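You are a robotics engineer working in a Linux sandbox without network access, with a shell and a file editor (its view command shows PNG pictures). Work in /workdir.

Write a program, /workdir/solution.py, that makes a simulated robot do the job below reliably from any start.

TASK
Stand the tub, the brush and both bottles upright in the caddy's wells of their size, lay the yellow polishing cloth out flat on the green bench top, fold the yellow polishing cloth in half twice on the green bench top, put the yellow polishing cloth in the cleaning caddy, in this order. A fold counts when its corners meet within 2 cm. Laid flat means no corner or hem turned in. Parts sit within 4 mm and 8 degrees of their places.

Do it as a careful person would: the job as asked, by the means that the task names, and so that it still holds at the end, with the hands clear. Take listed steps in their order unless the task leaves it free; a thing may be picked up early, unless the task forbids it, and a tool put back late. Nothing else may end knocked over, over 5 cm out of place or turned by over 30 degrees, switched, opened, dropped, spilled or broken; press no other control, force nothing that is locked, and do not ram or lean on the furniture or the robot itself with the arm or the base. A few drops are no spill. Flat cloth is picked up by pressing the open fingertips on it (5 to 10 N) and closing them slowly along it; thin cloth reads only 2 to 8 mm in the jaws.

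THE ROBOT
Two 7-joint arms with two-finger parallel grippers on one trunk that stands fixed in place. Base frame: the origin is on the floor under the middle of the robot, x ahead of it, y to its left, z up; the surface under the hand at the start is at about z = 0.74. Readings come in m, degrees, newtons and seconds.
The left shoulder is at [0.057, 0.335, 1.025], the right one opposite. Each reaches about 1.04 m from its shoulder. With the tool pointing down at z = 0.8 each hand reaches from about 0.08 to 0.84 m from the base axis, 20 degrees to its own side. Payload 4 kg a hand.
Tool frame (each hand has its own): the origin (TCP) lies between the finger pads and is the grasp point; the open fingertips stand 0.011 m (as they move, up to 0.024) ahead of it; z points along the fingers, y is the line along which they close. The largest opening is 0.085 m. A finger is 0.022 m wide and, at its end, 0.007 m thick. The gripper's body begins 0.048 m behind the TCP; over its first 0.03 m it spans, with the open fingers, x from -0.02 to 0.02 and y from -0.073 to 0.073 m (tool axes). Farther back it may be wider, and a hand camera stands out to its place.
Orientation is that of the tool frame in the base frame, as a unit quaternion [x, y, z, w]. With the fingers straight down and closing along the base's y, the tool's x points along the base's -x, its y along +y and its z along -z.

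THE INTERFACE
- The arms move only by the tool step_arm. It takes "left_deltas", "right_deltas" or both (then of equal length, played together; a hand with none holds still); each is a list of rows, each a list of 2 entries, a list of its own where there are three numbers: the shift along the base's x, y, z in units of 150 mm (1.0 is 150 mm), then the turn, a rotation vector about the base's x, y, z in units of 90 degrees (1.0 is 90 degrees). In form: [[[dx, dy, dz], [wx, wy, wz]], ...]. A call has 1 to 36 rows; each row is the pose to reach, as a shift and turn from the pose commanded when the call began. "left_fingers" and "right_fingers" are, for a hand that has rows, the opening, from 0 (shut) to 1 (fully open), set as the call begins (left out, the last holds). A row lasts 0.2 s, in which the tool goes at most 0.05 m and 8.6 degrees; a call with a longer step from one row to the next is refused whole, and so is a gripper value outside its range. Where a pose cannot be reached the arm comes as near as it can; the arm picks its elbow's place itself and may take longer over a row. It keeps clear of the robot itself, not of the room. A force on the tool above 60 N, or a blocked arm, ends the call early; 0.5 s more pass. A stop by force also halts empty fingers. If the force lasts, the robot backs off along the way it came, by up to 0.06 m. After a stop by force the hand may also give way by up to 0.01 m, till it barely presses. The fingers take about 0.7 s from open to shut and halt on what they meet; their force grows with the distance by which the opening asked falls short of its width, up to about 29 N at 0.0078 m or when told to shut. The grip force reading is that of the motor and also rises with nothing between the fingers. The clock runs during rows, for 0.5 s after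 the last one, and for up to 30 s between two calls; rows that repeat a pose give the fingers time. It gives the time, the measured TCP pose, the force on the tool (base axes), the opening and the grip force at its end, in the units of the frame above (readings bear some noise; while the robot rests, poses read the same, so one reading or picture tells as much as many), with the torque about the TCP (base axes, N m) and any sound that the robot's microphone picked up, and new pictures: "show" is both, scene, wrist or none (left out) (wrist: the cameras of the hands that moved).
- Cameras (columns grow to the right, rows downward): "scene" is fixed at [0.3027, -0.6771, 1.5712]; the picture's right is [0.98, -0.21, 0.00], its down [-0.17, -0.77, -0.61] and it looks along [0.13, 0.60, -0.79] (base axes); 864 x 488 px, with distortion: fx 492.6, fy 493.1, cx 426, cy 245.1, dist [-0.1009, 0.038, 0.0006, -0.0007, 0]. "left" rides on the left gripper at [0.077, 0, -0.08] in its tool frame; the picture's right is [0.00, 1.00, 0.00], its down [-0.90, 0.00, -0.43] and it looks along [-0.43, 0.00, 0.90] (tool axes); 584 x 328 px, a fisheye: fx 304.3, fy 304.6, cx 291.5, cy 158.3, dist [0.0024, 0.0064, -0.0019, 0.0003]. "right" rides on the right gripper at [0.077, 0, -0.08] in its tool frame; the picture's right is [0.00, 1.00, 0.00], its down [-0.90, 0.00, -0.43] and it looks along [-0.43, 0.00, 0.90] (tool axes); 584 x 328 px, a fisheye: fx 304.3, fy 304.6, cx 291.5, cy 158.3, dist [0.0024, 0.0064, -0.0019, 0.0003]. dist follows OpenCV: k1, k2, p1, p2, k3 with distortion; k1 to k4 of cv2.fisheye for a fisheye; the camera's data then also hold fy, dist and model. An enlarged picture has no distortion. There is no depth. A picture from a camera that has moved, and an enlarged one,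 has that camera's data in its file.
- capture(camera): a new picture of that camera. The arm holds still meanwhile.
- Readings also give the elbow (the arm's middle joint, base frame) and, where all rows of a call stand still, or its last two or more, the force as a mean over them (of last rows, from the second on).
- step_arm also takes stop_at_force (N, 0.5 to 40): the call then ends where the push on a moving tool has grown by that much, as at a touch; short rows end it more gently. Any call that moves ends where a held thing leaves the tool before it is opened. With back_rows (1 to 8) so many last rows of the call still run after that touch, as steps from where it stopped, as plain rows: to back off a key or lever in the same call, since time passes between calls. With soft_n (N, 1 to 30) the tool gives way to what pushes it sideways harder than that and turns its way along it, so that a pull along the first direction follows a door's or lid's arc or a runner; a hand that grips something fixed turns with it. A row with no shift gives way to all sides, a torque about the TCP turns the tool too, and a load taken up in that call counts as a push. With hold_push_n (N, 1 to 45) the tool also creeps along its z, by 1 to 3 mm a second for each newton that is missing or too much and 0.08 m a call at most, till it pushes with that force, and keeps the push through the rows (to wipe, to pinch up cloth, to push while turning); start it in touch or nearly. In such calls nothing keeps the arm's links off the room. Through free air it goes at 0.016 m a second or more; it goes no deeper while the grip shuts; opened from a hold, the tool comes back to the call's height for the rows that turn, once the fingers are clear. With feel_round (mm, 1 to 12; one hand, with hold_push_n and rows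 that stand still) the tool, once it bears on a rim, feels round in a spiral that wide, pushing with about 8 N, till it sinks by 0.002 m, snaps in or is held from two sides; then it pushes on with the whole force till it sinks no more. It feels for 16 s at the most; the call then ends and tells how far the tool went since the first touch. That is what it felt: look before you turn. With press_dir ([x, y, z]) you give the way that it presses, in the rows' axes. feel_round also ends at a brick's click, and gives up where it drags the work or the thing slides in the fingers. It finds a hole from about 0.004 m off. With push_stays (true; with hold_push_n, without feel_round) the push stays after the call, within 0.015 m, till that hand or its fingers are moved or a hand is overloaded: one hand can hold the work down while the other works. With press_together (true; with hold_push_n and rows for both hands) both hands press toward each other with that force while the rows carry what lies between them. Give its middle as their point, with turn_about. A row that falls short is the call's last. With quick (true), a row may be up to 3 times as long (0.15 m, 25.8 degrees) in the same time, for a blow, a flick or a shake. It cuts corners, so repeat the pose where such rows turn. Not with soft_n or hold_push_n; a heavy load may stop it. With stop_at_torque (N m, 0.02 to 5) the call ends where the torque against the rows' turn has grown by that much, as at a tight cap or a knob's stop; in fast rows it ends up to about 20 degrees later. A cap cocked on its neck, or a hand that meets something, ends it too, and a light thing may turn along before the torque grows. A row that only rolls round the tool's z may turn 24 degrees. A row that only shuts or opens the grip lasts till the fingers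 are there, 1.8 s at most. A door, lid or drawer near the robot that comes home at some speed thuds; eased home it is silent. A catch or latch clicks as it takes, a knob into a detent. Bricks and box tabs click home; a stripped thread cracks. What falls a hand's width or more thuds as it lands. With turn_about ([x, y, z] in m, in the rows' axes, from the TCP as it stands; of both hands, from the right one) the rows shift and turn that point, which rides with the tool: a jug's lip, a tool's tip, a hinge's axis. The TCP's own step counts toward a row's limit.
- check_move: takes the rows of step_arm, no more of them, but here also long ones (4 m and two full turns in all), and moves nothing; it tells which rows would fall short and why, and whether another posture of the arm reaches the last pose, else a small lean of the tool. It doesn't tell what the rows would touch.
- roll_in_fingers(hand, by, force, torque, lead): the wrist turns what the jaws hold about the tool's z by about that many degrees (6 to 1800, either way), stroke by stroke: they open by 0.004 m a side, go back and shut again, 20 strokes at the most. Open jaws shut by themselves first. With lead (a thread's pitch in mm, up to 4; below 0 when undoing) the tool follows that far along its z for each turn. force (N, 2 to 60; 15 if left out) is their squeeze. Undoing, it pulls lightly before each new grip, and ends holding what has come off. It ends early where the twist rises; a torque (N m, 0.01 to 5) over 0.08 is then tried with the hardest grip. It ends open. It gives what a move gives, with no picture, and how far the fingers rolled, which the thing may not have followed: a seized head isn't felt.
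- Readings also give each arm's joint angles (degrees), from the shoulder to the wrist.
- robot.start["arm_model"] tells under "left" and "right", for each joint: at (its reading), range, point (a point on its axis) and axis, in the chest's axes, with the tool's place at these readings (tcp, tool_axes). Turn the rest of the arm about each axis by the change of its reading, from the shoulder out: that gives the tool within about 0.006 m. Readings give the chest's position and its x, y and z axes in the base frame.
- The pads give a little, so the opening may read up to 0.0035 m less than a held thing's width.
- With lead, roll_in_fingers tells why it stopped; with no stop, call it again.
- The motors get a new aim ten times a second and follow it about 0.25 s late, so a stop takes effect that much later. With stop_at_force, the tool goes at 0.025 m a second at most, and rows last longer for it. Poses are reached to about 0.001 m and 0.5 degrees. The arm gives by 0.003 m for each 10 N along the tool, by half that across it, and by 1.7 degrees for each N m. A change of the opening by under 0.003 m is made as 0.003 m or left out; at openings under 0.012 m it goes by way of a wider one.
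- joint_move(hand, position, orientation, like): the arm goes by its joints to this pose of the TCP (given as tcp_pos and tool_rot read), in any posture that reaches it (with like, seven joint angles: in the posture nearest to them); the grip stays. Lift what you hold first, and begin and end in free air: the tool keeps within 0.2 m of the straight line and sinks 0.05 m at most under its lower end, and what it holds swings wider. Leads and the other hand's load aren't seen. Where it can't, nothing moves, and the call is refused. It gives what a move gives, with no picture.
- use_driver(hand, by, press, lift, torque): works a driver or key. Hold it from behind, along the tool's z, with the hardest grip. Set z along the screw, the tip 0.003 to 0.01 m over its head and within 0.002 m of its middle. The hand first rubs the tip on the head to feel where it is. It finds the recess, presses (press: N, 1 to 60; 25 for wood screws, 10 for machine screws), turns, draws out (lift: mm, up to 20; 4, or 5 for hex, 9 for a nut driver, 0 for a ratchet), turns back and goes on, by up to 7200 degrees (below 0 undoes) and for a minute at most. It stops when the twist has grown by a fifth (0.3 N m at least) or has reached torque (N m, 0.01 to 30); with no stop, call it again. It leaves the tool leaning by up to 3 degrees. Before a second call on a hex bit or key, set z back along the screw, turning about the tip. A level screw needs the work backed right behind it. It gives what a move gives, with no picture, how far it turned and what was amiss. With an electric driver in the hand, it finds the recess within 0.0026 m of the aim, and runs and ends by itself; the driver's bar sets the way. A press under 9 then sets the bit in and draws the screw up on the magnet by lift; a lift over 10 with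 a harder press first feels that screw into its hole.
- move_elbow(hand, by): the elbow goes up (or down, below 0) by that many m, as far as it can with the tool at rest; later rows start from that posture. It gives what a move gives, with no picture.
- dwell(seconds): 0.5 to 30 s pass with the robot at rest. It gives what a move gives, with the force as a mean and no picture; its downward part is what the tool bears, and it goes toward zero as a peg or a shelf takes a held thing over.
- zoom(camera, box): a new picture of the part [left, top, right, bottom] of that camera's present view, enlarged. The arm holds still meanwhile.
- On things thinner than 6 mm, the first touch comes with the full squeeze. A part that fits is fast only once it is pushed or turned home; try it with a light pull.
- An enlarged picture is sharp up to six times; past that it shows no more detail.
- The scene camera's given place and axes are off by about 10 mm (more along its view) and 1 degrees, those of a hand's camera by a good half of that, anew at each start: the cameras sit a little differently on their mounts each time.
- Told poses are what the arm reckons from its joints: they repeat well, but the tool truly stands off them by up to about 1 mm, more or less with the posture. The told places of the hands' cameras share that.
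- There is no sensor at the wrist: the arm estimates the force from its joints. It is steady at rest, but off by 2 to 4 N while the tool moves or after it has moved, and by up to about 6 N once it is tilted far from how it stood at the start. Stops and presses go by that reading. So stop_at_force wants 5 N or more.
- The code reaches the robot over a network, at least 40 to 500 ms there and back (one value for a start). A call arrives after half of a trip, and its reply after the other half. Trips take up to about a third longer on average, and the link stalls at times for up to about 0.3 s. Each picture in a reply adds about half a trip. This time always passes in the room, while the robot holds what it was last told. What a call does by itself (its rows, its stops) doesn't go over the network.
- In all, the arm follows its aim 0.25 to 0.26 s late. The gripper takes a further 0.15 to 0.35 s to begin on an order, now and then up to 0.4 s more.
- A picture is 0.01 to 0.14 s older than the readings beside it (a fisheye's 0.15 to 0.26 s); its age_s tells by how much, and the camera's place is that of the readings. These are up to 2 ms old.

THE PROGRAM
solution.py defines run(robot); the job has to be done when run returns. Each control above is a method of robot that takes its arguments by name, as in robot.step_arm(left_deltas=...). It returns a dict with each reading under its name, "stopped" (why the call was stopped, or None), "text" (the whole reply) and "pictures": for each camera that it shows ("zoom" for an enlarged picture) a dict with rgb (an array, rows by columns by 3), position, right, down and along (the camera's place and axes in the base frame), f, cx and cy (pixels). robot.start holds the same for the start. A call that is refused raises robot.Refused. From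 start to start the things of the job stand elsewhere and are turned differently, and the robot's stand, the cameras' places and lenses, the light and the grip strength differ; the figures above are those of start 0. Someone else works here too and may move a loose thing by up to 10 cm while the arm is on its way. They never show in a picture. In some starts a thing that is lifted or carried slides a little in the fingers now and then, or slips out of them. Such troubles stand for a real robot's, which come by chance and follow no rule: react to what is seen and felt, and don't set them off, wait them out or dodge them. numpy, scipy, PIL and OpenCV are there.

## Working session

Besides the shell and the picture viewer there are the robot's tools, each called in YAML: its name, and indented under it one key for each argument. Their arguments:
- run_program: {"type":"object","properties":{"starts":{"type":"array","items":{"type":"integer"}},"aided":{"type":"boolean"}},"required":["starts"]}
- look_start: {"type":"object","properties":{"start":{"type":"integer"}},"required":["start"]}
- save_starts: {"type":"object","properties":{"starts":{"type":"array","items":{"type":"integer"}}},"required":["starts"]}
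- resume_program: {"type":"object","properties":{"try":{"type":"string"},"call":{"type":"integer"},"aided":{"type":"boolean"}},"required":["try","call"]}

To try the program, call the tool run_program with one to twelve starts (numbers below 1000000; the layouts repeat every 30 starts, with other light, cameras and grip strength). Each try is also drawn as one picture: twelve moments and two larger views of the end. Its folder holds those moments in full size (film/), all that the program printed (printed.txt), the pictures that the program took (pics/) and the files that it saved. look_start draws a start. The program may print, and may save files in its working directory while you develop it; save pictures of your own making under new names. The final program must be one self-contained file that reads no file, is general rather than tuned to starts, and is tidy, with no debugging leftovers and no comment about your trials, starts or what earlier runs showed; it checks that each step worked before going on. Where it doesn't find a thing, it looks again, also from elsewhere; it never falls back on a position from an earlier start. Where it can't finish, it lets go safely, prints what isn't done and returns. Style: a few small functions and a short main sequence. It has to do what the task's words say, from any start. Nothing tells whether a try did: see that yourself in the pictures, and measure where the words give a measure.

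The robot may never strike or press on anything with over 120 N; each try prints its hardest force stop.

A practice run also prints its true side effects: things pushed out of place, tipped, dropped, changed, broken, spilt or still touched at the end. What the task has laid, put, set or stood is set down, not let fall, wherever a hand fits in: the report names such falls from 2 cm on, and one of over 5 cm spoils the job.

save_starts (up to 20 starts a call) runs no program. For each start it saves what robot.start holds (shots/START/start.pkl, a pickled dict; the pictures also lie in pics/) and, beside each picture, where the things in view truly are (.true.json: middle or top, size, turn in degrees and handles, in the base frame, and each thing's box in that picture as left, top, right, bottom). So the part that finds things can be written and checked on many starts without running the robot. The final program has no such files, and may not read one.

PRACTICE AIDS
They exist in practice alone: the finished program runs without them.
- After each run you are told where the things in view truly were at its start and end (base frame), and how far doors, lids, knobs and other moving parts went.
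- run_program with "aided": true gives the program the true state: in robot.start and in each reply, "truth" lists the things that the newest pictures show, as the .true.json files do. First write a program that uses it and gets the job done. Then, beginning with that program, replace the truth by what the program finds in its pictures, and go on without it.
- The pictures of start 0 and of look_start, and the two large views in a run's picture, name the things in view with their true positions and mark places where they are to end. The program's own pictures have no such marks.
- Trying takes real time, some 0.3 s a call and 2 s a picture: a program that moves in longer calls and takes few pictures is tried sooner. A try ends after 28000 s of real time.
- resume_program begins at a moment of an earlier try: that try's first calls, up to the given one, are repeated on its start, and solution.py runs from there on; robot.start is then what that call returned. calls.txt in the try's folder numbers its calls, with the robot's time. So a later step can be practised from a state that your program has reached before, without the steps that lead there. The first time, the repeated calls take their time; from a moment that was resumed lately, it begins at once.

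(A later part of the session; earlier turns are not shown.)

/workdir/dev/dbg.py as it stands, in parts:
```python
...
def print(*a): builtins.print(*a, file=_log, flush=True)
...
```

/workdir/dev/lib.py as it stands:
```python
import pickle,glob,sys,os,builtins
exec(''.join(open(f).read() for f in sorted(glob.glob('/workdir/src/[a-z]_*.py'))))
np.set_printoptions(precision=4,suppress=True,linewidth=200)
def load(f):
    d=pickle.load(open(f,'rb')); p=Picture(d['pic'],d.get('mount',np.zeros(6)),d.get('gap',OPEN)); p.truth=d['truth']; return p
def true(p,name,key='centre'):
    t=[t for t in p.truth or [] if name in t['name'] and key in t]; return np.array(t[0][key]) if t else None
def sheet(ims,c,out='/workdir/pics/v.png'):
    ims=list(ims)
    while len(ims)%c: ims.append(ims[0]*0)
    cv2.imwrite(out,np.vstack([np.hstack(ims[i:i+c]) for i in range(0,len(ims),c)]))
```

run_program:
  starts: [30,31,32,33,34,36,37,42,44,46,52,57]
  aided: true

```text
start 30: the program ran to its end; ended at 195 s after 90 calls; force stops 0; side effects: none; picture: runs/025_start30/film.png
truly, at the start (base frame, m): cleaning caddy middle [0.538, 0.09, 0.754], turned -91.0 degrees; green swab tub middle [0.362, 0.18, 0.78], turned -91.0 degrees; blue screen spray middle [0.361, 0.05, 0.792], turned -91.0 degrees; red keyboard brush middle [0.361, 0.112, 0.78], turned -91.0 degrees; orange dropper bottle middle [0.36, -0.008, 0.779], turned -91.0 degrees; yellow polishing cloth middle [0.495, -0.337, 0.759], its own corners [[0.562, -0.36, 0.741], [0.572, -0.266, 0.741], [0.405, -0.354, 0.741], [0.491, -0.463, 0.741]], 25% lying open; green bench top top [0.63, -0.355, 0.74], turned -90.0 degrees; cleaning caddy top [0.538, 0.124, 0.744], turned -91.0 degrees;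 bottle tray middle [0.361, 0.092, 0.744], turned -91.0 degrees
truly, at the end (base frame, m): cleaning caddy middle [0.538, 0.09, 0.754], turned -91.0 degrees; green swab tub middle [0.612, -0.021, 0.78], turned -95.0 degrees; blue screen spray middle [0.549, -0.02, 0.792], turned -91.0 degrees; red keyboard brush middle [0.494, -0.018, 0.78], turned -91.0 degrees; orange dropper bottle middle [0.448, -0.018, 0.779], turned -91.0 degrees; yellow polishing cloth middle [0.495, -0.337, 0.759], its own corners [[0.562, -0.36, 0.741], [0.572, -0.266, 0.741], [0.405, -0.354, 0.741], [0.491, -0.463, 0.741]], 25% lying open; green bench top top [0.63, -0.355, 0.74], turned -90.0 degrees; cleaning caddy top [0.538, 0.124, 0.744], turned -91.0 degrees; bottle tray middle [0.361, 0.092, 0.744], turned -91.0 degrees

start 31: the program ran to its end; ended at 177 s after 90 calls; force stops 0; side effects: none; picture: runs/025_start31/film.png
truly, at the start (base frame, m): cleaning caddy middle [0.447, 0.107, 0.754], turned -92.0 degrees; green swab tub middle [0.26, 0.196, 0.78], turned -94.0 degrees; blue screen spray middle [0.251, 0.067, 0.792], turned -94.0 degrees; red keyboard brush middle [0.255, 0.129, 0.78], turned -94.0 degrees; orange dropper bottle middle [0.248, 0.009, 0.779], turned -94.0 degrees; yellow polishing cloth middle [0.395, -0.287, 0.759], its own corners [[0.462, -0.31, 0.741], [0.472, -0.216, 0.741], [0.305, -0.304, 0.741], [0.391, -0.413, 0.741]], 25% lying open; green bench top top [0.53, -0.305, 0.74], turned -90.0 degrees; cleaning caddy top [0.448, 0.141, 0.744], turned -92.0 degrees; bottle tray middle [0.254, 0.109, 0.744], turned -94.0 degrees
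truly, at the end (base frame, m): cleaning caddy middle [0.447, 0.107, 0.754], turned -92.0 degrees; green swab tub middle [0.52, -0.005, 0.78], turned -95.0 degrees; blue screen spray middle [0.457, -0.003, 0.792], turned -94.0 degrees; red keyboard brush middle [0.403, -0.001, 0.78], turned -94.0 degrees; orange dropper bottle middle [0.356, 0.0, 0.779], turned -94.0 degrees; yellow polishing cloth middle [0.395, -0.287, 0.759], its own corners [[0.462, -0.31, 0.741], [0.472, -0.216, 0.741], [0.305, -0.304, 0.741], [0.391, -0.413, 0.741]], 25% lying open; green bench top top [0.53, -0.305, 0.74], turned -90.0 degrees; cleaning caddy top [0.448, 0.141, 0.744], turned -92.0 degrees; bottle tray middle [0.254, 0.109, 0.744], turned -94.0 degrees

start 32: the program ran to its end; ended at 182 s after 90 calls; force stops 0; side effects: none; picture: runs/025_start32/film.png
truly, at the start (base frame, m): cleaning caddy middle [0.489, 0.108, 0.754], turned -89.0 degrees; green swab tub middle [0.318, 0.208, 0.78], turned -90.0 degrees; blue screen spray middle [0.318, 0.078, 0.792], turned -90.0 degrees; red keyboard brush middle [0.318, 0.14, 0.78], turned -90.0 degrees; orange dropper bottle middle [0.318, 0.02, 0.779], turned -90.0 degrees; yellow polishing cloth middle [0.445, -0.287, 0.759], its own corners [[0.512, -0.31, 0.741], [0.522, -0.216, 0.741], [0.355, -0.304, 0.741], [0.441, -0.413, 0.741]], 25% lying open; green bench top top [0.58, -0.305, 0.74], turned -90.0 degrees; cleaning caddy top [0.488, 0.142, 0.744], turned -89.0 degrees; bottle tray middle [0.318, 0.12, 0.744], turned -90.0 degrees
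truly, at the end (base frame, m): cleaning caddy middle [0.489, 0.108, 0.754], turned -89.0 degrees; green swab tub middle [0.566, -0.002, 0.78], turned -90.0 degrees; blue screen spray middle [0.502, -0.001, 0.792], turned -90.0 degrees; red keyboard brush middle [0.449, -0.001, 0.78], turned -91.0 degrees; orange dropper bottle middle [0.402, -0.002, 0.779], turned -90.0 degrees; yellow polishing cloth middle [0.445, -0.287, 0.759], its own corners [[0.512, -0.31, 0.741], [0.522, -0.216, 0.741], [0.355, -0.304, 0.741], [0.441, -0.413, 0.741]], 25% lying open; green bench top top [0.58, -0.305, 0.74], turned -90.0 degrees; cleaning caddy top [0.488, 0.142, 0.744], turned -89.0 degrees; bottle tray middle [0.318, 0.12, 0.744], turned -90.0 degrees

start 33: the program ran to its end; ended at 168 s after 90 calls; force stops 0; side effects: none; picture: runs/025_start33/film.png
truly, at the start (base frame, m): cleaning caddy middle [0.553, 0.17, 0.754], turned -91.0 degrees; green swab tub middle [0.356, 0.254, 0.78], turned -90.0 degrees; blue screen spray middle [0.357, 0.124, 0.792], turned -90.0 degrees; red keyboard brush middle [0.357, 0.186, 0.78], turned -90.0 degrees; orange dropper bottle middle [0.358, 0.066, 0.779], turned -90.0 degrees; yellow polishing cloth middle [0.495, -0.237, 0.759], its own corners [[0.562, -0.26, 0.741], [0.572, -0.166, 0.741], [0.405, -0.254, 0.741], [0.491, -0.363, 0.741]], 25% lying open; green bench top top [0.63, -0.255, 0.74], turned -90.0 degrees; cleaning caddy top [0.554, 0.204, 0.744], turned -91.0 degrees; bottle tray middle [0.357, 0.166, 0.744], turned -90.0 degrees
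truly, at the end (base frame, m): cleaning caddy middle [0.553, 0.17, 0.754], turned -91.0 degrees; green swab tub middle [0.628, 0.06, 0.78], turned -90.0 degrees; blue screen spray middle [0.564, 0.06, 0.792], turned -90.0 degrees; red keyboard brush middle [0.51, 0.061, 0.78], turned -89.0 degrees; orange dropper bottle middle [0.464, 0.061, 0.779], turned -90.0 degrees; yellow polishing cloth middle [0.495, -0.237, 0.759], its own corners [[0.562, -0.26, 0.741], [0.572, -0.166, 0.741], [0.405, -0.254, 0.741], [0.491, -0.363, 0.741]], 25% lying open; green bench top top [0.63, -0.255, 0.74], turned -90.0 degrees; cleaning caddy top [0.554, 0.204, 0.744], turned -91.0 degrees; bottle tray middle [0.357, 0.166, 0.744], turned -90.0 degrees

start 34: the program ran to its end; ended at 216 s after 92 calls; force stops 0; side effects: none; picture: runs/025_start34/film.png
truly, at the start (base frame, m): cleaning caddy middle [0.44, 0.063, 0.754], turned -92.0 degrees; green swab tub middle [0.258, 0.167, 0.78], turned -92.0 degrees; blue screen spray middle [0.252, 0.037, 0.792], turned -92.0 degrees; red keyboard brush middle [0.255, 0.099, 0.78], turned -92.0 degrees; orange dropper bottle middle [0.25, -0.021, 0.779], turned -92.0 degrees; yellow polishing cloth middle [0.395, -0.337, 0.759], its own corners [[0.462, -0.36, 0.741], [0.472, -0.266, 0.741], [0.305, -0.354, 0.741], [0.391, -0.463, 0.741]], 25% lying open; green bench top top [0.53, -0.355, 0.74], turned -90.0 degrees; cleaning caddy top [0.441, 0.097, 0.744], turned -92.0 degrees; bottle tray middle [0.254, 0.079, 0.744], turned -92.0 degrees
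truly, at the end (base frame, m): cleaning caddy middle [0.44, 0.063, 0.754], turned -92.0 degrees; green swab tub middle [0.514, -0.049, 0.78], turned -93.0 degrees; blue screen spray middle [0.45, -0.047, 0.792], turned -95.0 degrees; red keyboard brush middle [0.438, -0.24, 0.753], turned 64.0 degrees; orange dropper bottle middle [0.396, -0.045, 0.779], turned -93.0 degrees; yellow polishing cloth middle [0.395, -0.337, 0.759], its own corners [[0.462, -0.36, 0.741], [0.476, -0.27, 0.741], [0.305, -0.354, 0.741], [0.391, -0.463, 0.741]], 25% lying open; green bench top top [0.53, -0.355, 0.74], turned -90.0 degrees; cleaning caddy top [0.441, 0.097, 0.744], turned -92.0 degrees; bottle tray middle [0.254, 0.079, 0.744], turned -92.0 degrees

start 36: the program ran to its end; ended at 181 s after 90 calls; force stops 0; side effects: none; picture: runs/025_start36/film.png
truly, at the start (base frame, m): cleaning caddy middle [0.549, 0.181, 0.754], turned -90.0 degrees; green swab tub middle [0.351, 0.28, 0.78], turned -88.0 degrees; blue screen spray middle [0.355, 0.15, 0.792], turned -88.0 degrees; red keyboard brush middle [0.353, 0.212, 0.78], turned -88.0 degrees; orange dropper bottle middle [0.357, 0.092, 0.779], turned -88.0 degrees; yellow polishing cloth middle [0.495, -0.237, 0.759], its own corners [[0.562, -0.26, 0.741], [0.572, -0.166, 0.741], [0.405, -0.254, 0.741], [0.491, -0.363, 0.741]], 25% lying open; green bench top top [0.63, -0.255, 0.74], turned -90.0 degrees; cleaning caddy top [0.549, 0.215, 0.744], turned -90.0 degrees; bottle tray middle [0.353, 0.192, 0.744], turned -88.0 degrees
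truly, at the end (base frame, m): cleaning caddy middle [0.549, 0.18, 0.754], turned -90.0 degrees; green swab tub middle [0.625, 0.071, 0.78], turned -88.0 degrees; blue screen spray middle [0.56, 0.071, 0.792], turned -88.0 degrees; red keyboard brush middle [0.507, 0.07, 0.78], turned -88.0 degrees; orange dropper bottle middle [0.461, 0.071, 0.779], turned -88.0 degrees; yellow polishing cloth middle [0.495, -0.237, 0.759], its own corners [[0.562, -0.26, 0.741], [0.572, -0.166, 0.741], [0.405, -0.254, 0.741], [0.491, -0.363, 0.741]], 25% lying open; green bench top top [0.63, -0.255, 0.74], turned -90.0 degrees; cleaning caddy top [0.549, 0.214, 0.744], turned -90.0 degrees; bottle tray middle [0.353, 0.192, 0.744], turned -88.0 degrees

start 37: the program ran to its end; ended at 167 s after 90 calls; force stops 0; side effects: none; picture: runs/025_start37/film.png
truly, at the start (base frame, m): cleaning caddy middle [0.44, 0.168, 0.754], turned -88.0 degrees; green swab tub middle [0.268, 0.258, 0.78], turned -90.0 degrees; blue screen spray middle [0.268, 0.128, 0.792], turned -90.0 degrees; red keyboard brush middle [0.268, 0.19, 0.78], turned -90.0 degrees; orange dropper bottle middle [0.268, 0.07, 0.779], turned -90.0 degrees; yellow polishing cloth middle [0.395, -0.237, 0.759], its own corners [[0.462, -0.26, 0.741], [0.472, -0.166, 0.741], [0.305, -0.254, 0.741], [0.391, -0.363, 0.741]], 25% lying open; green bench top top [0.53, -0.255, 0.74], turned -90.0 degrees; cleaning caddy top [0.439, 0.202, 0.744], turned -88.0 degrees; bottle tray middle [0.268, 0.17, 0.744], turned -90.0 degrees
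truly, at the end (base frame, m): cleaning caddy middle [0.44, 0.168, 0.754], turned -88.0 degrees; green swab tub middle [0.521, 0.061, 0.78], turned -90.0 degrees; blue screen spray middle [0.456, 0.059, 0.792], turned -90.0 degrees; red keyboard brush middle [0.403, 0.057, 0.78], turned -90.0 degrees; orange dropper bottle middle [0.357, 0.055, 0.779], turned -96.0 degrees; yellow polishing cloth middle [0.395, -0.237, 0.759], its own corners [[0.462, -0.26, 0.741], [0.472, -0.166, 0.741], [0.305, -0.254, 0.741], [0.391, -0.363, 0.741]], 25% lying open; green bench top top [0.53, -0.255, 0.74], turned -90.0 degrees; cleaning caddy top [0.439, 0.202, 0.744], turned -88.0 degrees; bottle tray middle [0.268, 0.17, 0.744], turned -90.0 degrees

start 42: the program ran to its end; ended at 178 s after 92 calls; force stops 0; side effects: none; picture: runs/025_start42/film.png
truly, at the start (base frame, m): cleaning caddy middle [0.443, 0.207, 0.754], turned -91.0 degrees; green swab tub middle [0.257, 0.243, 0.78], turned -93.0 degrees; blue screen spray middle [0.25, 0.113, 0.792], turned -93.0 degrees; red keyboard brush middle [0.253, 0.175, 0.78], turned -93.0 degrees; orange dropper bottle middle [0.247, 0.055, 0.779], turned -93.0 degrees; yellow polishing cloth middle [0.395, -0.237, 0.759], its own corners [[0.462, -0.26, 0.741], [0.472, -0.166, 0.741], [0.305, -0.254, 0.741], [0.391, -0.363, 0.741]], 25% lying open; green bench top top [0.53, -0.255, 0.74], turned -90.0 degrees; cleaning caddy top [0.443, 0.241, 0.744], turned -91.0 degrees; bottle tray middle [0.252, 0.155, 0.744], turned -93.0 degrees
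truly, at the end (base frame, m): cleaning caddy middle [0.443, 0.208, 0.754], turned -93.0 degrees; green swab tub middle [0.514, 0.096, 0.78], turned -96.0 degrees; blue screen spray middle [0.45, 0.098, 0.792], turned -93.0 degrees; red keyboard brush middle [0.396, 0.1, 0.78], turned -93.0 degrees; orange dropper bottle middle [0.35, 0.102, 0.779], turned -93.0 degrees; yellow polishing cloth middle [0.395, -0.237, 0.759], its own corners [[0.462, -0.26, 0.741], [0.472, -0.166, 0.741], [0.305, -0.254, 0.741], [0.391, -0.363, 0.741]], 25% lying open; green bench top top [0.53, -0.255, 0.74], turned -90.0 degrees; cleaning caddy top [0.444, 0.242, 0.744], turned -93.0 degrees; bottle tray middle [0.252, 0.155, 0.744], turned -93.0 degrees

start 44: the program ran to its end; ended at 185 s after 92 calls; force stops 0; side effects: none; picture: runs/025_start44/film.png
truly, at the start (base frame, m): cleaning caddy middle [0.444, 0.074, 0.754], turned -91.0 degrees; green swab tub middle [0.265, 0.16, 0.78], turned -96.0 degrees; blue screen spray middle [0.251, 0.03, 0.792], turned -96.0 degrees; red keyboard brush middle [0.257, 0.092, 0.78], turned -96.0 degrees; orange dropper bottle middle [0.244, -0.027, 0.779], turned -96.0 degrees; yellow polishing cloth middle [0.395, -0.337, 0.759], its own corners [[0.462, -0.36, 0.741], [0.472, -0.266, 0.741], [0.305, -0.354, 0.741], [0.391, -0.463, 0.741]], 25% lying open; green bench top top [0.53, -0.355, 0.74], turned -90.0 degrees; cleaning caddy top [0.445, 0.108, 0.744], turned -91.0 degrees; bottle tray middle [0.255, 0.072, 0.744], turned -96.0 degrees
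truly, at the end (base frame, m): cleaning caddy middle [0.444, 0.074, 0.754], turned -91.0 degrees; green swab tub middle [0.519, -0.036, 0.78], turned -96.0 degrees; blue screen spray middle [0.456, -0.036, 0.792], turned -96.0 degrees; red keyboard brush middle [0.445, -0.108, 0.753], turned -110.0 degrees; orange dropper bottle middle [0.402, -0.036, 0.779], turned -98.0 degrees; yellow polishing cloth middle [0.395, -0.337, 0.759], its own corners [[0.462, -0.36, 0.741], [0.472, -0.266, 0.741], [0.305, -0.354, 0.741], [0.391, -0.463, 0.741]], 25% lying open; green bench top top [0.53, -0.355, 0.74], turned -90.0 degrees; cleaning caddy top [0.445, 0.108, 0.744], turned -91.0 degrees; bottle tray middle [0.255, 0.072, 0.744], turned -96.0 degrees

start 46: the program ran to its end; ended at 162 s after 90 calls; force stops 0; side effects: none; picture: runs/025_start46/film.png
truly, at the start (base frame, m): cleaning caddy middle [0.449, 0.189, 0.754], turned -92.0 degrees; green swab tub middle [0.268, 0.269, 0.78], turned -97.0 degrees; blue screen spray middle [0.253, 0.14, 0.792], turned -97.0 degrees; red keyboard brush middle [0.26, 0.202, 0.78], turned -97.0 degrees; orange dropper bottle middle [0.247, 0.082, 0.779], turned -97.0 degrees; yellow polishing cloth middle [0.395, -0.237, 0.759], its own corners [[0.462, -0.26, 0.741], [0.472, -0.166, 0.741], [0.305, -0.254, 0.741], [0.391, -0.363, 0.741]], 25% lying open; green bench top top [0.53, -0.255, 0.74], turned -90.0 degrees; cleaning caddy top [0.45, 0.223, 0.744], turned -92.0 degrees; bottle tray middle [0.258, 0.182, 0.744], turned -97.0 degrees
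truly, at the end (base frame, m): cleaning caddy middle [0.449, 0.189, 0.754], turned -92.0 degrees; green swab tub middle [0.522, 0.077, 0.78], turned -97.0 degrees; blue screen spray middle [0.457, 0.079, 0.792], turned -101.0 degrees; red keyboard brush middle [0.405, 0.081, 0.78], turned -97.0 degrees; orange dropper bottle middle [0.358, 0.082, 0.779], turned -96.0 degrees; yellow polishing cloth middle [0.395, -0.237, 0.759], its own corners [[0.462, -0.26, 0.741], [0.472, -0.166, 0.741], [0.305, -0.254, 0.741], [0.391, -0.363, 0.741]], 25% lying open; green bench top top [0.53, -0.255, 0.74], turned -90.0 degrees; cleaning caddy top [0.45, 0.223, 0.744], turned -92.0 degrees; bottle tray middle [0.258, 0.182, 0.744], turned -97.0 degrees

start 52: the program ran to its end; ended at 159 s after 90 calls; force stops 0; side effects: none; picture: runs/025_start52/film.png
truly, at the start (base frame, m): cleaning caddy middle [0.453, 0.162, 0.754], turned -90.0 degrees; green swab tub middle [0.269, 0.283, 0.78], turned -97.0 degrees; blue screen spray middle [0.254, 0.153, 0.792], turned -97.0 degrees; red keyboard brush middle [0.261, 0.215, 0.78], turned -97.0 degrees; orange dropper bottle middle [0.248, 0.096, 0.779], turned -97.0 degrees; yellow polishing cloth middle [0.395, -0.237, 0.759], its own corners [[0.462, -0.26, 0.741], [0.472, -0.166, 0.741], [0.305, -0.254, 0.741], [0.391, -0.363, 0.741]], 25% lying open; green bench top top [0.53, -0.255, 0.74], turned -90.0 degrees; cleaning caddy top [0.453, 0.196, 0.744], turned -90.0 degrees; bottle tray middle [0.259, 0.195, 0.744], turned -97.0 degrees
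truly, at the end (base frame, m): cleaning caddy middle [0.454, 0.162, 0.754], turned -90.0 degrees; green swab tub middle [0.53, 0.053, 0.78], turned -96.0 degrees; blue screen spray middle [0.467, 0.051, 0.792], turned -97.0 degrees; red keyboard brush middle [0.412, 0.052, 0.78], turned -97.0 degrees; orange dropper bottle middle [0.367, 0.051, 0.779], turned -96.0 degrees; yellow polishing cloth middle [0.395, -0.237, 0.759], its own corners [[0.462, -0.26, 0.741], [0.472, -0.166, 0.741], [0.305, -0.254, 0.741], [0.391, -0.363, 0.741]], 25% lying open; green bench top top [0.53, -0.255, 0.74], turned -90.0 degrees; cleaning caddy top [0.453, 0.196, 0.744], turned -90.0 degrees; bottle tray middle [0.259, 0.195, 0.744], turned -97.0 degrees

start 57: the program ran to its end; ended at 183 s after 90 calls; force stops 0; side effects: none; picture: runs/025_start57/film.png
truly, at the start (base frame, m): cleaning caddy middle [0.45, 0.105, 0.754], turned -90.0 degrees; green swab tub middle [0.277, 0.22, 0.78], turned -91.0 degrees; blue screen spray middle [0.276, 0.09, 0.792], turned -91.0 degrees; red keyboard brush middle [0.276, 0.152, 0.78], turned -91.0 degrees; orange dropper bottle middle [0.275, 0.032, 0.779], turned -91.0 degrees; yellow polishing cloth middle [0.395, -0.287, 0.759], its own corners [[0.462, -0.31, 0.741], [0.472, -0.216, 0.741], [0.305, -0.304, 0.741], [0.391, -0.413, 0.741]], 25% lying open; green bench top top [0.53, -0.305, 0.74], turned -90.0 degrees; cleaning caddy top [0.449, 0.139, 0.744], turned -90.0 degrees; bottle tray middle [0.276, 0.132, 0.744], turned -91.0 degrees
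truly, at the end (base frame, m): cleaning caddy middle [0.45, 0.105, 0.754], turned -90.0 degrees; green swab tub middle [0.527, -0.004, 0.78], turned -91.0 degrees; blue screen spray middle [0.463, -0.004, 0.792], turned -91.0 degrees; red keyboard brush middle [0.409, -0.005, 0.78], turned -91.0 degrees; orange dropper bottle middle [0.362, -0.005, 0.779], turned -91.0 degrees; yellow polishing cloth middle [0.395, -0.287, 0.759], its own corners [[0.462, -0.31, 0.741], [0.472, -0.216, 0.741], [0.305, -0.304, 0.741], [0.391, -0.413, 0.741]], 25% lying open; green bench top top [0.53, -0.305, 0.74], turned -90.0 degrees; cleaning caddy top [0.449, 0.139, 0.744], turned -90.0 degrees; bottle tray middle [0.276, 0.132, 0.744], turned -91.0 degrees
```

```bash
cd /workdir; cat > dev/t3.py <<'E'
exec(open('/workdir/dev/lib.py').read())
import re
for d in sorted(glob.glob(f'runs/{sys.argv[1]}_start*')):
    log=open(d+'/log.txt').read()
    print(d[-2:],' | '.join(f"{m[0][:3]} {float(m[1].split()[2]):.0f} {float(m[2])*1000:.1f}" for m in re.findall(r'RESULT (\w[\w ]+) \[([^]]*)\] ([\d.]+)\n',log)),re.findall(r'trouble.*|None|CRASH|left the tool|went since.*\]',log))
E
python3 dev/t3.py 025
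```

```text
30 tub 0 43.7 | dro 0 19.8 | bru 0 24.7 | spr -0 32.7 []
31 tub -0 43.6 | dro 0 19.4 | bru -0 24.5 | spr 0 32.4 []
32 tub 0 44.0 | dro -0 20.0 | bru 0 24.8 | spr -0 32.8 []
33 tub -0 44.4 | dro 0 19.7 | bru -0 24.9 | spr -0 32.8 []
34 tub 0 44.2 | dro 0 19.5 | bru 73 24.3 | spr 0 32.0 ["went since the first touch: [0.0012, -0.0003, -0.0001]']"]
36 tub 0 44.4 | dro 0 19.9 | bru 0 24.8 | spr -0 32.9 []
37 tub 0 44.5 | dro -0 19.6 | bru 0 24.9 | spr 0 32.8 []
42 tub 9 43.5 | dro -0 19.5 | bru 0 24.3 | spr 0 32.4 ["went since the first touch: [-0.0027, 0.0005, 0.0]']"]
44 tub 0 43.2 | dro 0 19.5 | bru 70 24.3 | spr 0 32.0 ["went since the first touch: [-0.0006, 0.0003, 0.0]']"]
46 tub -0 43.1 | dro 0 19.6 | bru -0 24.4 | spr 0 31.9 []
52 tub 0 43.2 | dro 0 19.6 | bru -0 24.4 | spr 0 32.0 []
57 tub -0 44.0 | dro 0 19.6 | bru -0 24.9 | spr -0 32.8 []
```

```bash
cd /workdir; ls; ls src dev | head -120
```

```text
__pycache__
dev
layouts.txt
pics
runs
shots
solution.py
src
start0
dev:
base.py
base2.py
base3.py
build.sh
colstat.py
corners.py
crop.py
dbg.py
e1.py
e10.py
e11.py
e12.py
e13.py
e14.py
e15.py
e2.py
e3.py
e4.py
e5.py
e6.py
e7.py
e8.py
e9.py
grips.py
labels.py
lib.py
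lib13.py
mock.py
mounts014.pkl
res.sh
sheet.py
t2.py
t3.py
t_cal.py
t_item.py
t_rad.py
top.py

src:
a_head.py
b_pic.py
c_rig.py
d_items.py
```

```bash
cd /workdir; cat src/a_head.py src/b_pic.py
```

```text
"""Stow four items in the caddy's wells, then spread, fold and stow the polishing cloth."""
from functools import cached_property
from itertools import combinations
from typing import NamedTuple

import cv2
import numpy as np
from scipy.optimize import least_squares
from scipy.spatial.transform import Rotation


class Item(NamedTuple):
    name: str
    radius: float
    height: float
    body: float         # height of the coloured part


TUB = Item("tub", 0.0216, 0.072, 0.072)
SPRAY = Item("spray bottle", 0.0162, 0.096, 0.072)
BRUSH = Item("brush", 0.0121, 0.073, 0.042)
DROPPER = Item("dropper bottle", 0.0097, 0.070, 0.046)
ITEMS = (TUB, DROPPER, BRUSH, SPRAY)  # the tallest goes last, so that it is in no one's way

BENCH = 0.74                    # height of the bench top
FLOOR = BENCH + 0.004           # floor of the tray, the wells and the compartment
RIM = BENCH + 0.028             # top of the caddy
CADDY = np.array([0.216, 0.292])  # along and across the row of wells
PLAY = 0.0011                   # by which a well's radius exceeds its item's
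SIDE = 0.31                     # of the square cloth
COLOURS = {"bench": (143, 165, 125), "grey": (105, 98, 90), "wood": (150, 115, 85), "cloth": (215, 165, 55),
           TUB.name: (78, 115, 80), SPRAY.name: (70, 92, 115), BRUSH.name: (142, 66, 54), DROPPER.name: (180, 106, 46)}

HANDS = ("left", "right")
SHOULDER = {"left": np.array([0.057, 0.335, 1.025]), "right": np.array([0.057, -0.335, 1.025])}
OPEN = 0.085                    # largest opening of the jaws
TIP = 0.024                     # from the TCP to the shut fingertips


class Trouble(Exception):
    """A step did not work."""


# ---------------------------------------------------------------- plane geometry

def unit(degrees):
    return np.array([np.cos(np.radians(degrees)), np.sin(np.radians(degrees))])


def azimuth(v):
    return np.degrees(np.arctan2(v[1], v[0]))


def norm(v):
    return np.linalg.norm(v, axis=-1)


def direction(v):
    return v / norm(v)


def across(v):
    return np.array([-v[1], v[0]])


def nearest(angle, to, period=180):
    return (angle - to + period / 2) % period - period / 2 + to


# ---------------------------------------------------------------- pictures

class Picture:
    """A hand camera's picture, colour-balanced on the bench, with its mount's error taken out."""

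    def __init__(self, raw, mount=np.zeros(6), gap=OPEN):
        self.raw = raw
        told = np.array([raw["right"], raw["down"], raw["along"]]).T
        self.position = raw["position"] + told @ mount[:3]
        self.axes = told @ Rotation.from_rotvec(mount[3:]).as_matrix()
        self.matrix = np.array([[raw["f"], 0, raw["cx"]], [0, raw["fy"], raw["cy"]], [0, 0, 1]])
        self.dist = np.array(raw["dist"], float)
        self.gap = gap

    @cached_property
    def rgb(self):
        rgb = cv2.GaussianBlur(self.raw["rgb"], (0, 0), 0.7)
        hsv = cv2.cvtColor(rgb, cv2.COLOR_RGB2HSV)
        bench = cv2.inRange(hsv, (33, 30, 90), (68, 90, 255)) > 0
        gain = COLOURS["bench"] / np.median(rgb[bench], axis=0) if bench.sum() > 2000 else 1
        return (rgb * gain).astype(np.float32)

    @cached_property
    def labels(self):
        tints = np.diff(np.log(self.rgb + 8))[:, :, None] - np.diff(np.log(np.array(list(COLOURS.values())) + 8))
        return norm(tints).argmin(axis=2)

    def mask(self, colour):
        """1 where that is the nearest of the known colours."""
        return (self.labels == list(COLOURS).index(colour)) * self.clear

    @cached_property
    def clear(self):
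        """1 where the fingers hide nothing."""
        rows, columns = np.indices(self.rgb.shape[:2])
        beyond_pad = np.abs(columns - self.raw["cx"]) - 1200 * self.gap
        finger = (rows > 198) & (beyond_pad > -14) & (beyond_pad < 38 + 1.2 * np.maximum(rows - 228, 0))
        return np.float32(~finger & ((rows < 272) | (beyond_pad < -14)))

    @cached_property
    def over_bench(self):
        """1 within the bench top's outline."""
        bench = cv2.findNonZero(cv2.erode(self.mask("bench"), np.ones((9, 9))))
        inside = np.zeros_like(self.clear)
        if bench is not None:
            cv2.fillConvexPoly(inside, cv2.convexHull(bench), 1)
        return cv2.dilate(inside, np.ones((31, 31)))

    def pixel(self, points):
        q = (points - self.position) @ self.axes
        off = norm(q[..., :2]) + 1e-12
        angle = np.arctan2(off, q[..., 2])
        bent = angle * (1 + sum(k * angle ** (2 * n + 2) for n, k in enumerate(self.dist)))
        return q[..., :2] * (bent / off)[..., None] * np.diag(self.matrix)[:2] + self.matrix[:2, 2]

    def ray(self, pixels):
        pixels = np.asarray(pixels, float)
        flat = cv2.fisheye.undistortPoints(pixels.reshape(-1, 1, 2), self.matrix, self.dist)[:, 0]
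        return (np.c_[flat, np.ones(len(flat))] @ self.axes.T).reshape(*pixels.shape[:-1], 3)

    def on_level(self, pixels, z):
        ray = self.ray(pixels)
        return self.position[:2] + ray[..., :2] * (z - self.position[2]) / ray[..., 2:]

    def sample(self, image, xy, z):
        """The image's values at a 2-D array of points on the level z."""
        uv = self.pixel(np.dstack([xy, np.full(xy.shape[:2], z)])).astype(np.float32)
        return cv2.remap(image, uv[..., 0], uv[..., 1], cv2.INTER_LINEAR)


def grid(centre, half, step):
    """Points of a square patch: rows run along x, columns along y."""
    ticks = np.arange(-round(half / step), round(half / step) + 1) * step
    return np.dstack(np.meshgrid(ticks, ticks, indexing="ij")) + centre


def peak(scores):
    return np.unravel_index(np.argmax(scores), scores.shape)


def find_caddy(picture):
    """Centre and turn of the dark rectangle of the caddy's size, or None."""
    points = grid(np.array([0.5, 0.1]), 0.5, 0.004)
    dark = picture.sample(picture.mask("grey") * (picture.rgb[..., 1] < 140), points, RIM)
    bench = picture.sample(picture.mask("bench"), points, RIM)
    best = (0, None, None)
    for turn in np.arange(-90, 90, 2.0):
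        local = np.abs(grid(0, 0.21, 0.004) @ np.array([unit(turn), unit(turn + 90)]).T)
        outside = (local - CADDY / 2).max(axis=2)
        body, border = np.float32(outside < 0), np.float32((outside > 0) & (outside < 0.02))
        scores = cv2.filter2D(dark - bench, -1, body / body.sum())
        scores += cv2.filter2D(bench - dark, -1, border / border.sum()) / 2
        if scores.max() > best[0]:
            best = (scores.max(), points[peak(scores)], turn)
    return best[1:] if best[0] > 0.8 else None


def find_well(picture, radius, near, reach):
    """Centre of the dark disc of this radius within reach of a point, and how clear it is."""
    shade = np.log(picture.rgb.mean(axis=2) + 10)
    spokes = np.array([unit(a) for a in range(0, 360, 10)])

    def at(image, centres, radii):
        points = centres[:, None, None] + spokes[:, None] * radii[:, None]
        return picture.sample(image, points.reshape(len(centres), -1, 2), RIM).reshape(points.shape[:3])

    centres = grid(near, reach, 0.001).reshape(-1, 2)
    ring = radius + np.array([-0.0012, 0.0015])
    step = np.diff(at(shade, centres, ring))[..., 0] * (at(picture.clear, centres, ring).min(axis=2) > 0.99)
    scores = np.clip(step, -0.15, 0.15).mean(axis=1) / 0.15
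    centre = centres[np.argmax(scores)]

    radii = radius + np.arange(-0.003, 0.003, 0.0002)
    slope = np.diff(at(np.exp(shade), centre[None], radii)[0])
    edge = np.clip(slope - slope.max(axis=1, keepdims=True) / 2, 0, None) + 1e-9
    rim = centre + spokes * (edge @ (radii[1:] - 0.0001) / edge.sum(axis=1))[:, None]
    weight = np.clip(step[np.argmax(scores)] / 0.15, 0, 1)
    fit = least_squares(lambda p: weight * (norm(rim - p[:2]) - p[2]), [*centre, radius], loss="cauchy", f_scale=0.0004)
    return fit.x[:2], scores.max()


def find_wells(picture, centre, turn):
    """The wells of a caddy with this centre and turn, by item, or None. They line one short side."""
    def along(side):
        row = centre + unit(turn + 90) * side * (CADDY[1] / 2 - 0.036)
        spots = [row + unit(turn) * s for s in np.arange(-0.09, 0.091, 0.02)]
        return {item: max((find_well(picture, item.radius + PLAY, spot, 0.011) for spot in spots), key=lambda w: w[1])
                for item in ITEMS}

    wells = max(along(-1), along(1), key=lambda found: sum(w[1] for w in found.values()))
    if min(w[1] for w in wells.values()) > 0.55:
        return {item: w[0] for item, w in wells.items()}


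def fit_mount(sightings):
    """The camera mount's error and the wells' places that agree best with (picture, item, pixel) sightings."""
    def misfit(p):
        wells = dict(zip(ITEMS, p[6:].reshape(-1, 2)))
        errors = [Picture(raw, p[:6]).pixel(np.r_[wells[item], RIM]) - pixel for raw, item, pixel in sightings]
        return np.r_[np.ravel(errors) / 0.3, p[:3] / 0.005, p[3:6] / 0.01]

    guess = {item: Picture(raw).on_level(pixel, RIM) for raw, item, pixel in sightings}
    fit = least_squares(misfit, np.r_[np.zeros(6), np.ravel([guess[item] for item in ITEMS])], loss="soft_l1", x_scale=0.01)
    return fit.x[:6], dict(zip(ITEMS, fit.x[6:].reshape(-1, 2))), 0.3 * np.abs(fit.fun[:-6]).max()


def largest_blob(mask):
    count, labels, stats, _ = cv2.connectedComponentsWithStats(mask.astype(np.uint8))
    return labels == (1 + np.argmax(stats[1:, cv2.CC_STAT_AREA]) if count > 1 else -1)


def silhouette(picture, item, foot, axis=(0, 0, 1)):
    """Mask of the item's coloured part, were its foot there and its axis that way."""
    turn = Rotation.align_vectors([axis], [(0, 0, 1)])[0]
    rims = [(*(item.radius * unit(a)), z) for a in range(0, 360, 20) for z in (0, item.body)]
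    hull = cv2.convexHull(np.int32(picture.pixel(foot + turn.apply(rims)) * 16))
    return cv2.fillConvexPoly(np.zeros(picture.clear.shape, np.uint8), hull, 1, shift=4) > 0


def item_mask(picture, item):
    mask = picture.mask(item.name) * picture.over_bench
    cloth = largest_blob(picture.mask("cloth"))
    if cloth.sum() > 300:
        mask *= cv2.morphologyEx(np.uint8(cloth), cv2.MORPH_CLOSE, np.ones((15, 15))) == 0
    return largest_blob(cv2.morphologyEx(mask, cv2.MORPH_OPEN, np.ones((3, 3))))


def spot_item(picture, item):
    """Rough place of the item, or None."""
    rows, columns = np.nonzero(item_mask(picture, item))
    if len(rows) > 25:
        xy = picture.on_level([columns.mean(), rows.mean()], FLOOR + item.body / 2)
        expected = (2 * item.radius * picture.raw["f"] / norm(picture.position - np.r_[xy, FLOOR])) ** 2
        return xy if len(rows) > 0.25 * expected else None


def sight_item(picture, item, near, low=FLOOR + 0.008):
    """The vertical plane through the camera and a standing item's axis, as (normal, offset)."""
    normal = across(direction(near - picture.position[:2]))
    offsets = np.arange(-0.04, 0.04, 0.0001)
    line = (near + offsets[:, None] * normal)[None]
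    profile = np.mean([picture.sample(picture.rgb, line, z)[0] for z in low + np.arange(0, 0.025, 0.002)], axis=0)
    chroma = np.log(profile + 20)
    chroma -= 0.7 * chroma.mean(axis=1, keepdims=True)
    edge = norm(np.gradient(cv2.GaussianBlur(chroma, (1, 0), 0, sigmaY=5), axis=0))
    half = round(item.radius / 0.0001)
    pairs = np.sqrt(edge[:-2 * half] * edge[2 * half:]) * (np.abs(offsets[half:-half]) < 0.008)
    middle = np.argmax(pairs) + half
    flanks = [at - 10 + np.argmax(edge[at - 10:at + 11]) for at in (middle - half, middle + half)]
    return normal, normal @ near + offsets[flanks].mean()


def overlap(picture, item, foot, axis=(0, 0, 1)):
    seen, model = item_mask(picture, item), silhouette(picture, item, foot, axis)
    return (seen & model).sum() / max((seen | model).sum(), 1)
```

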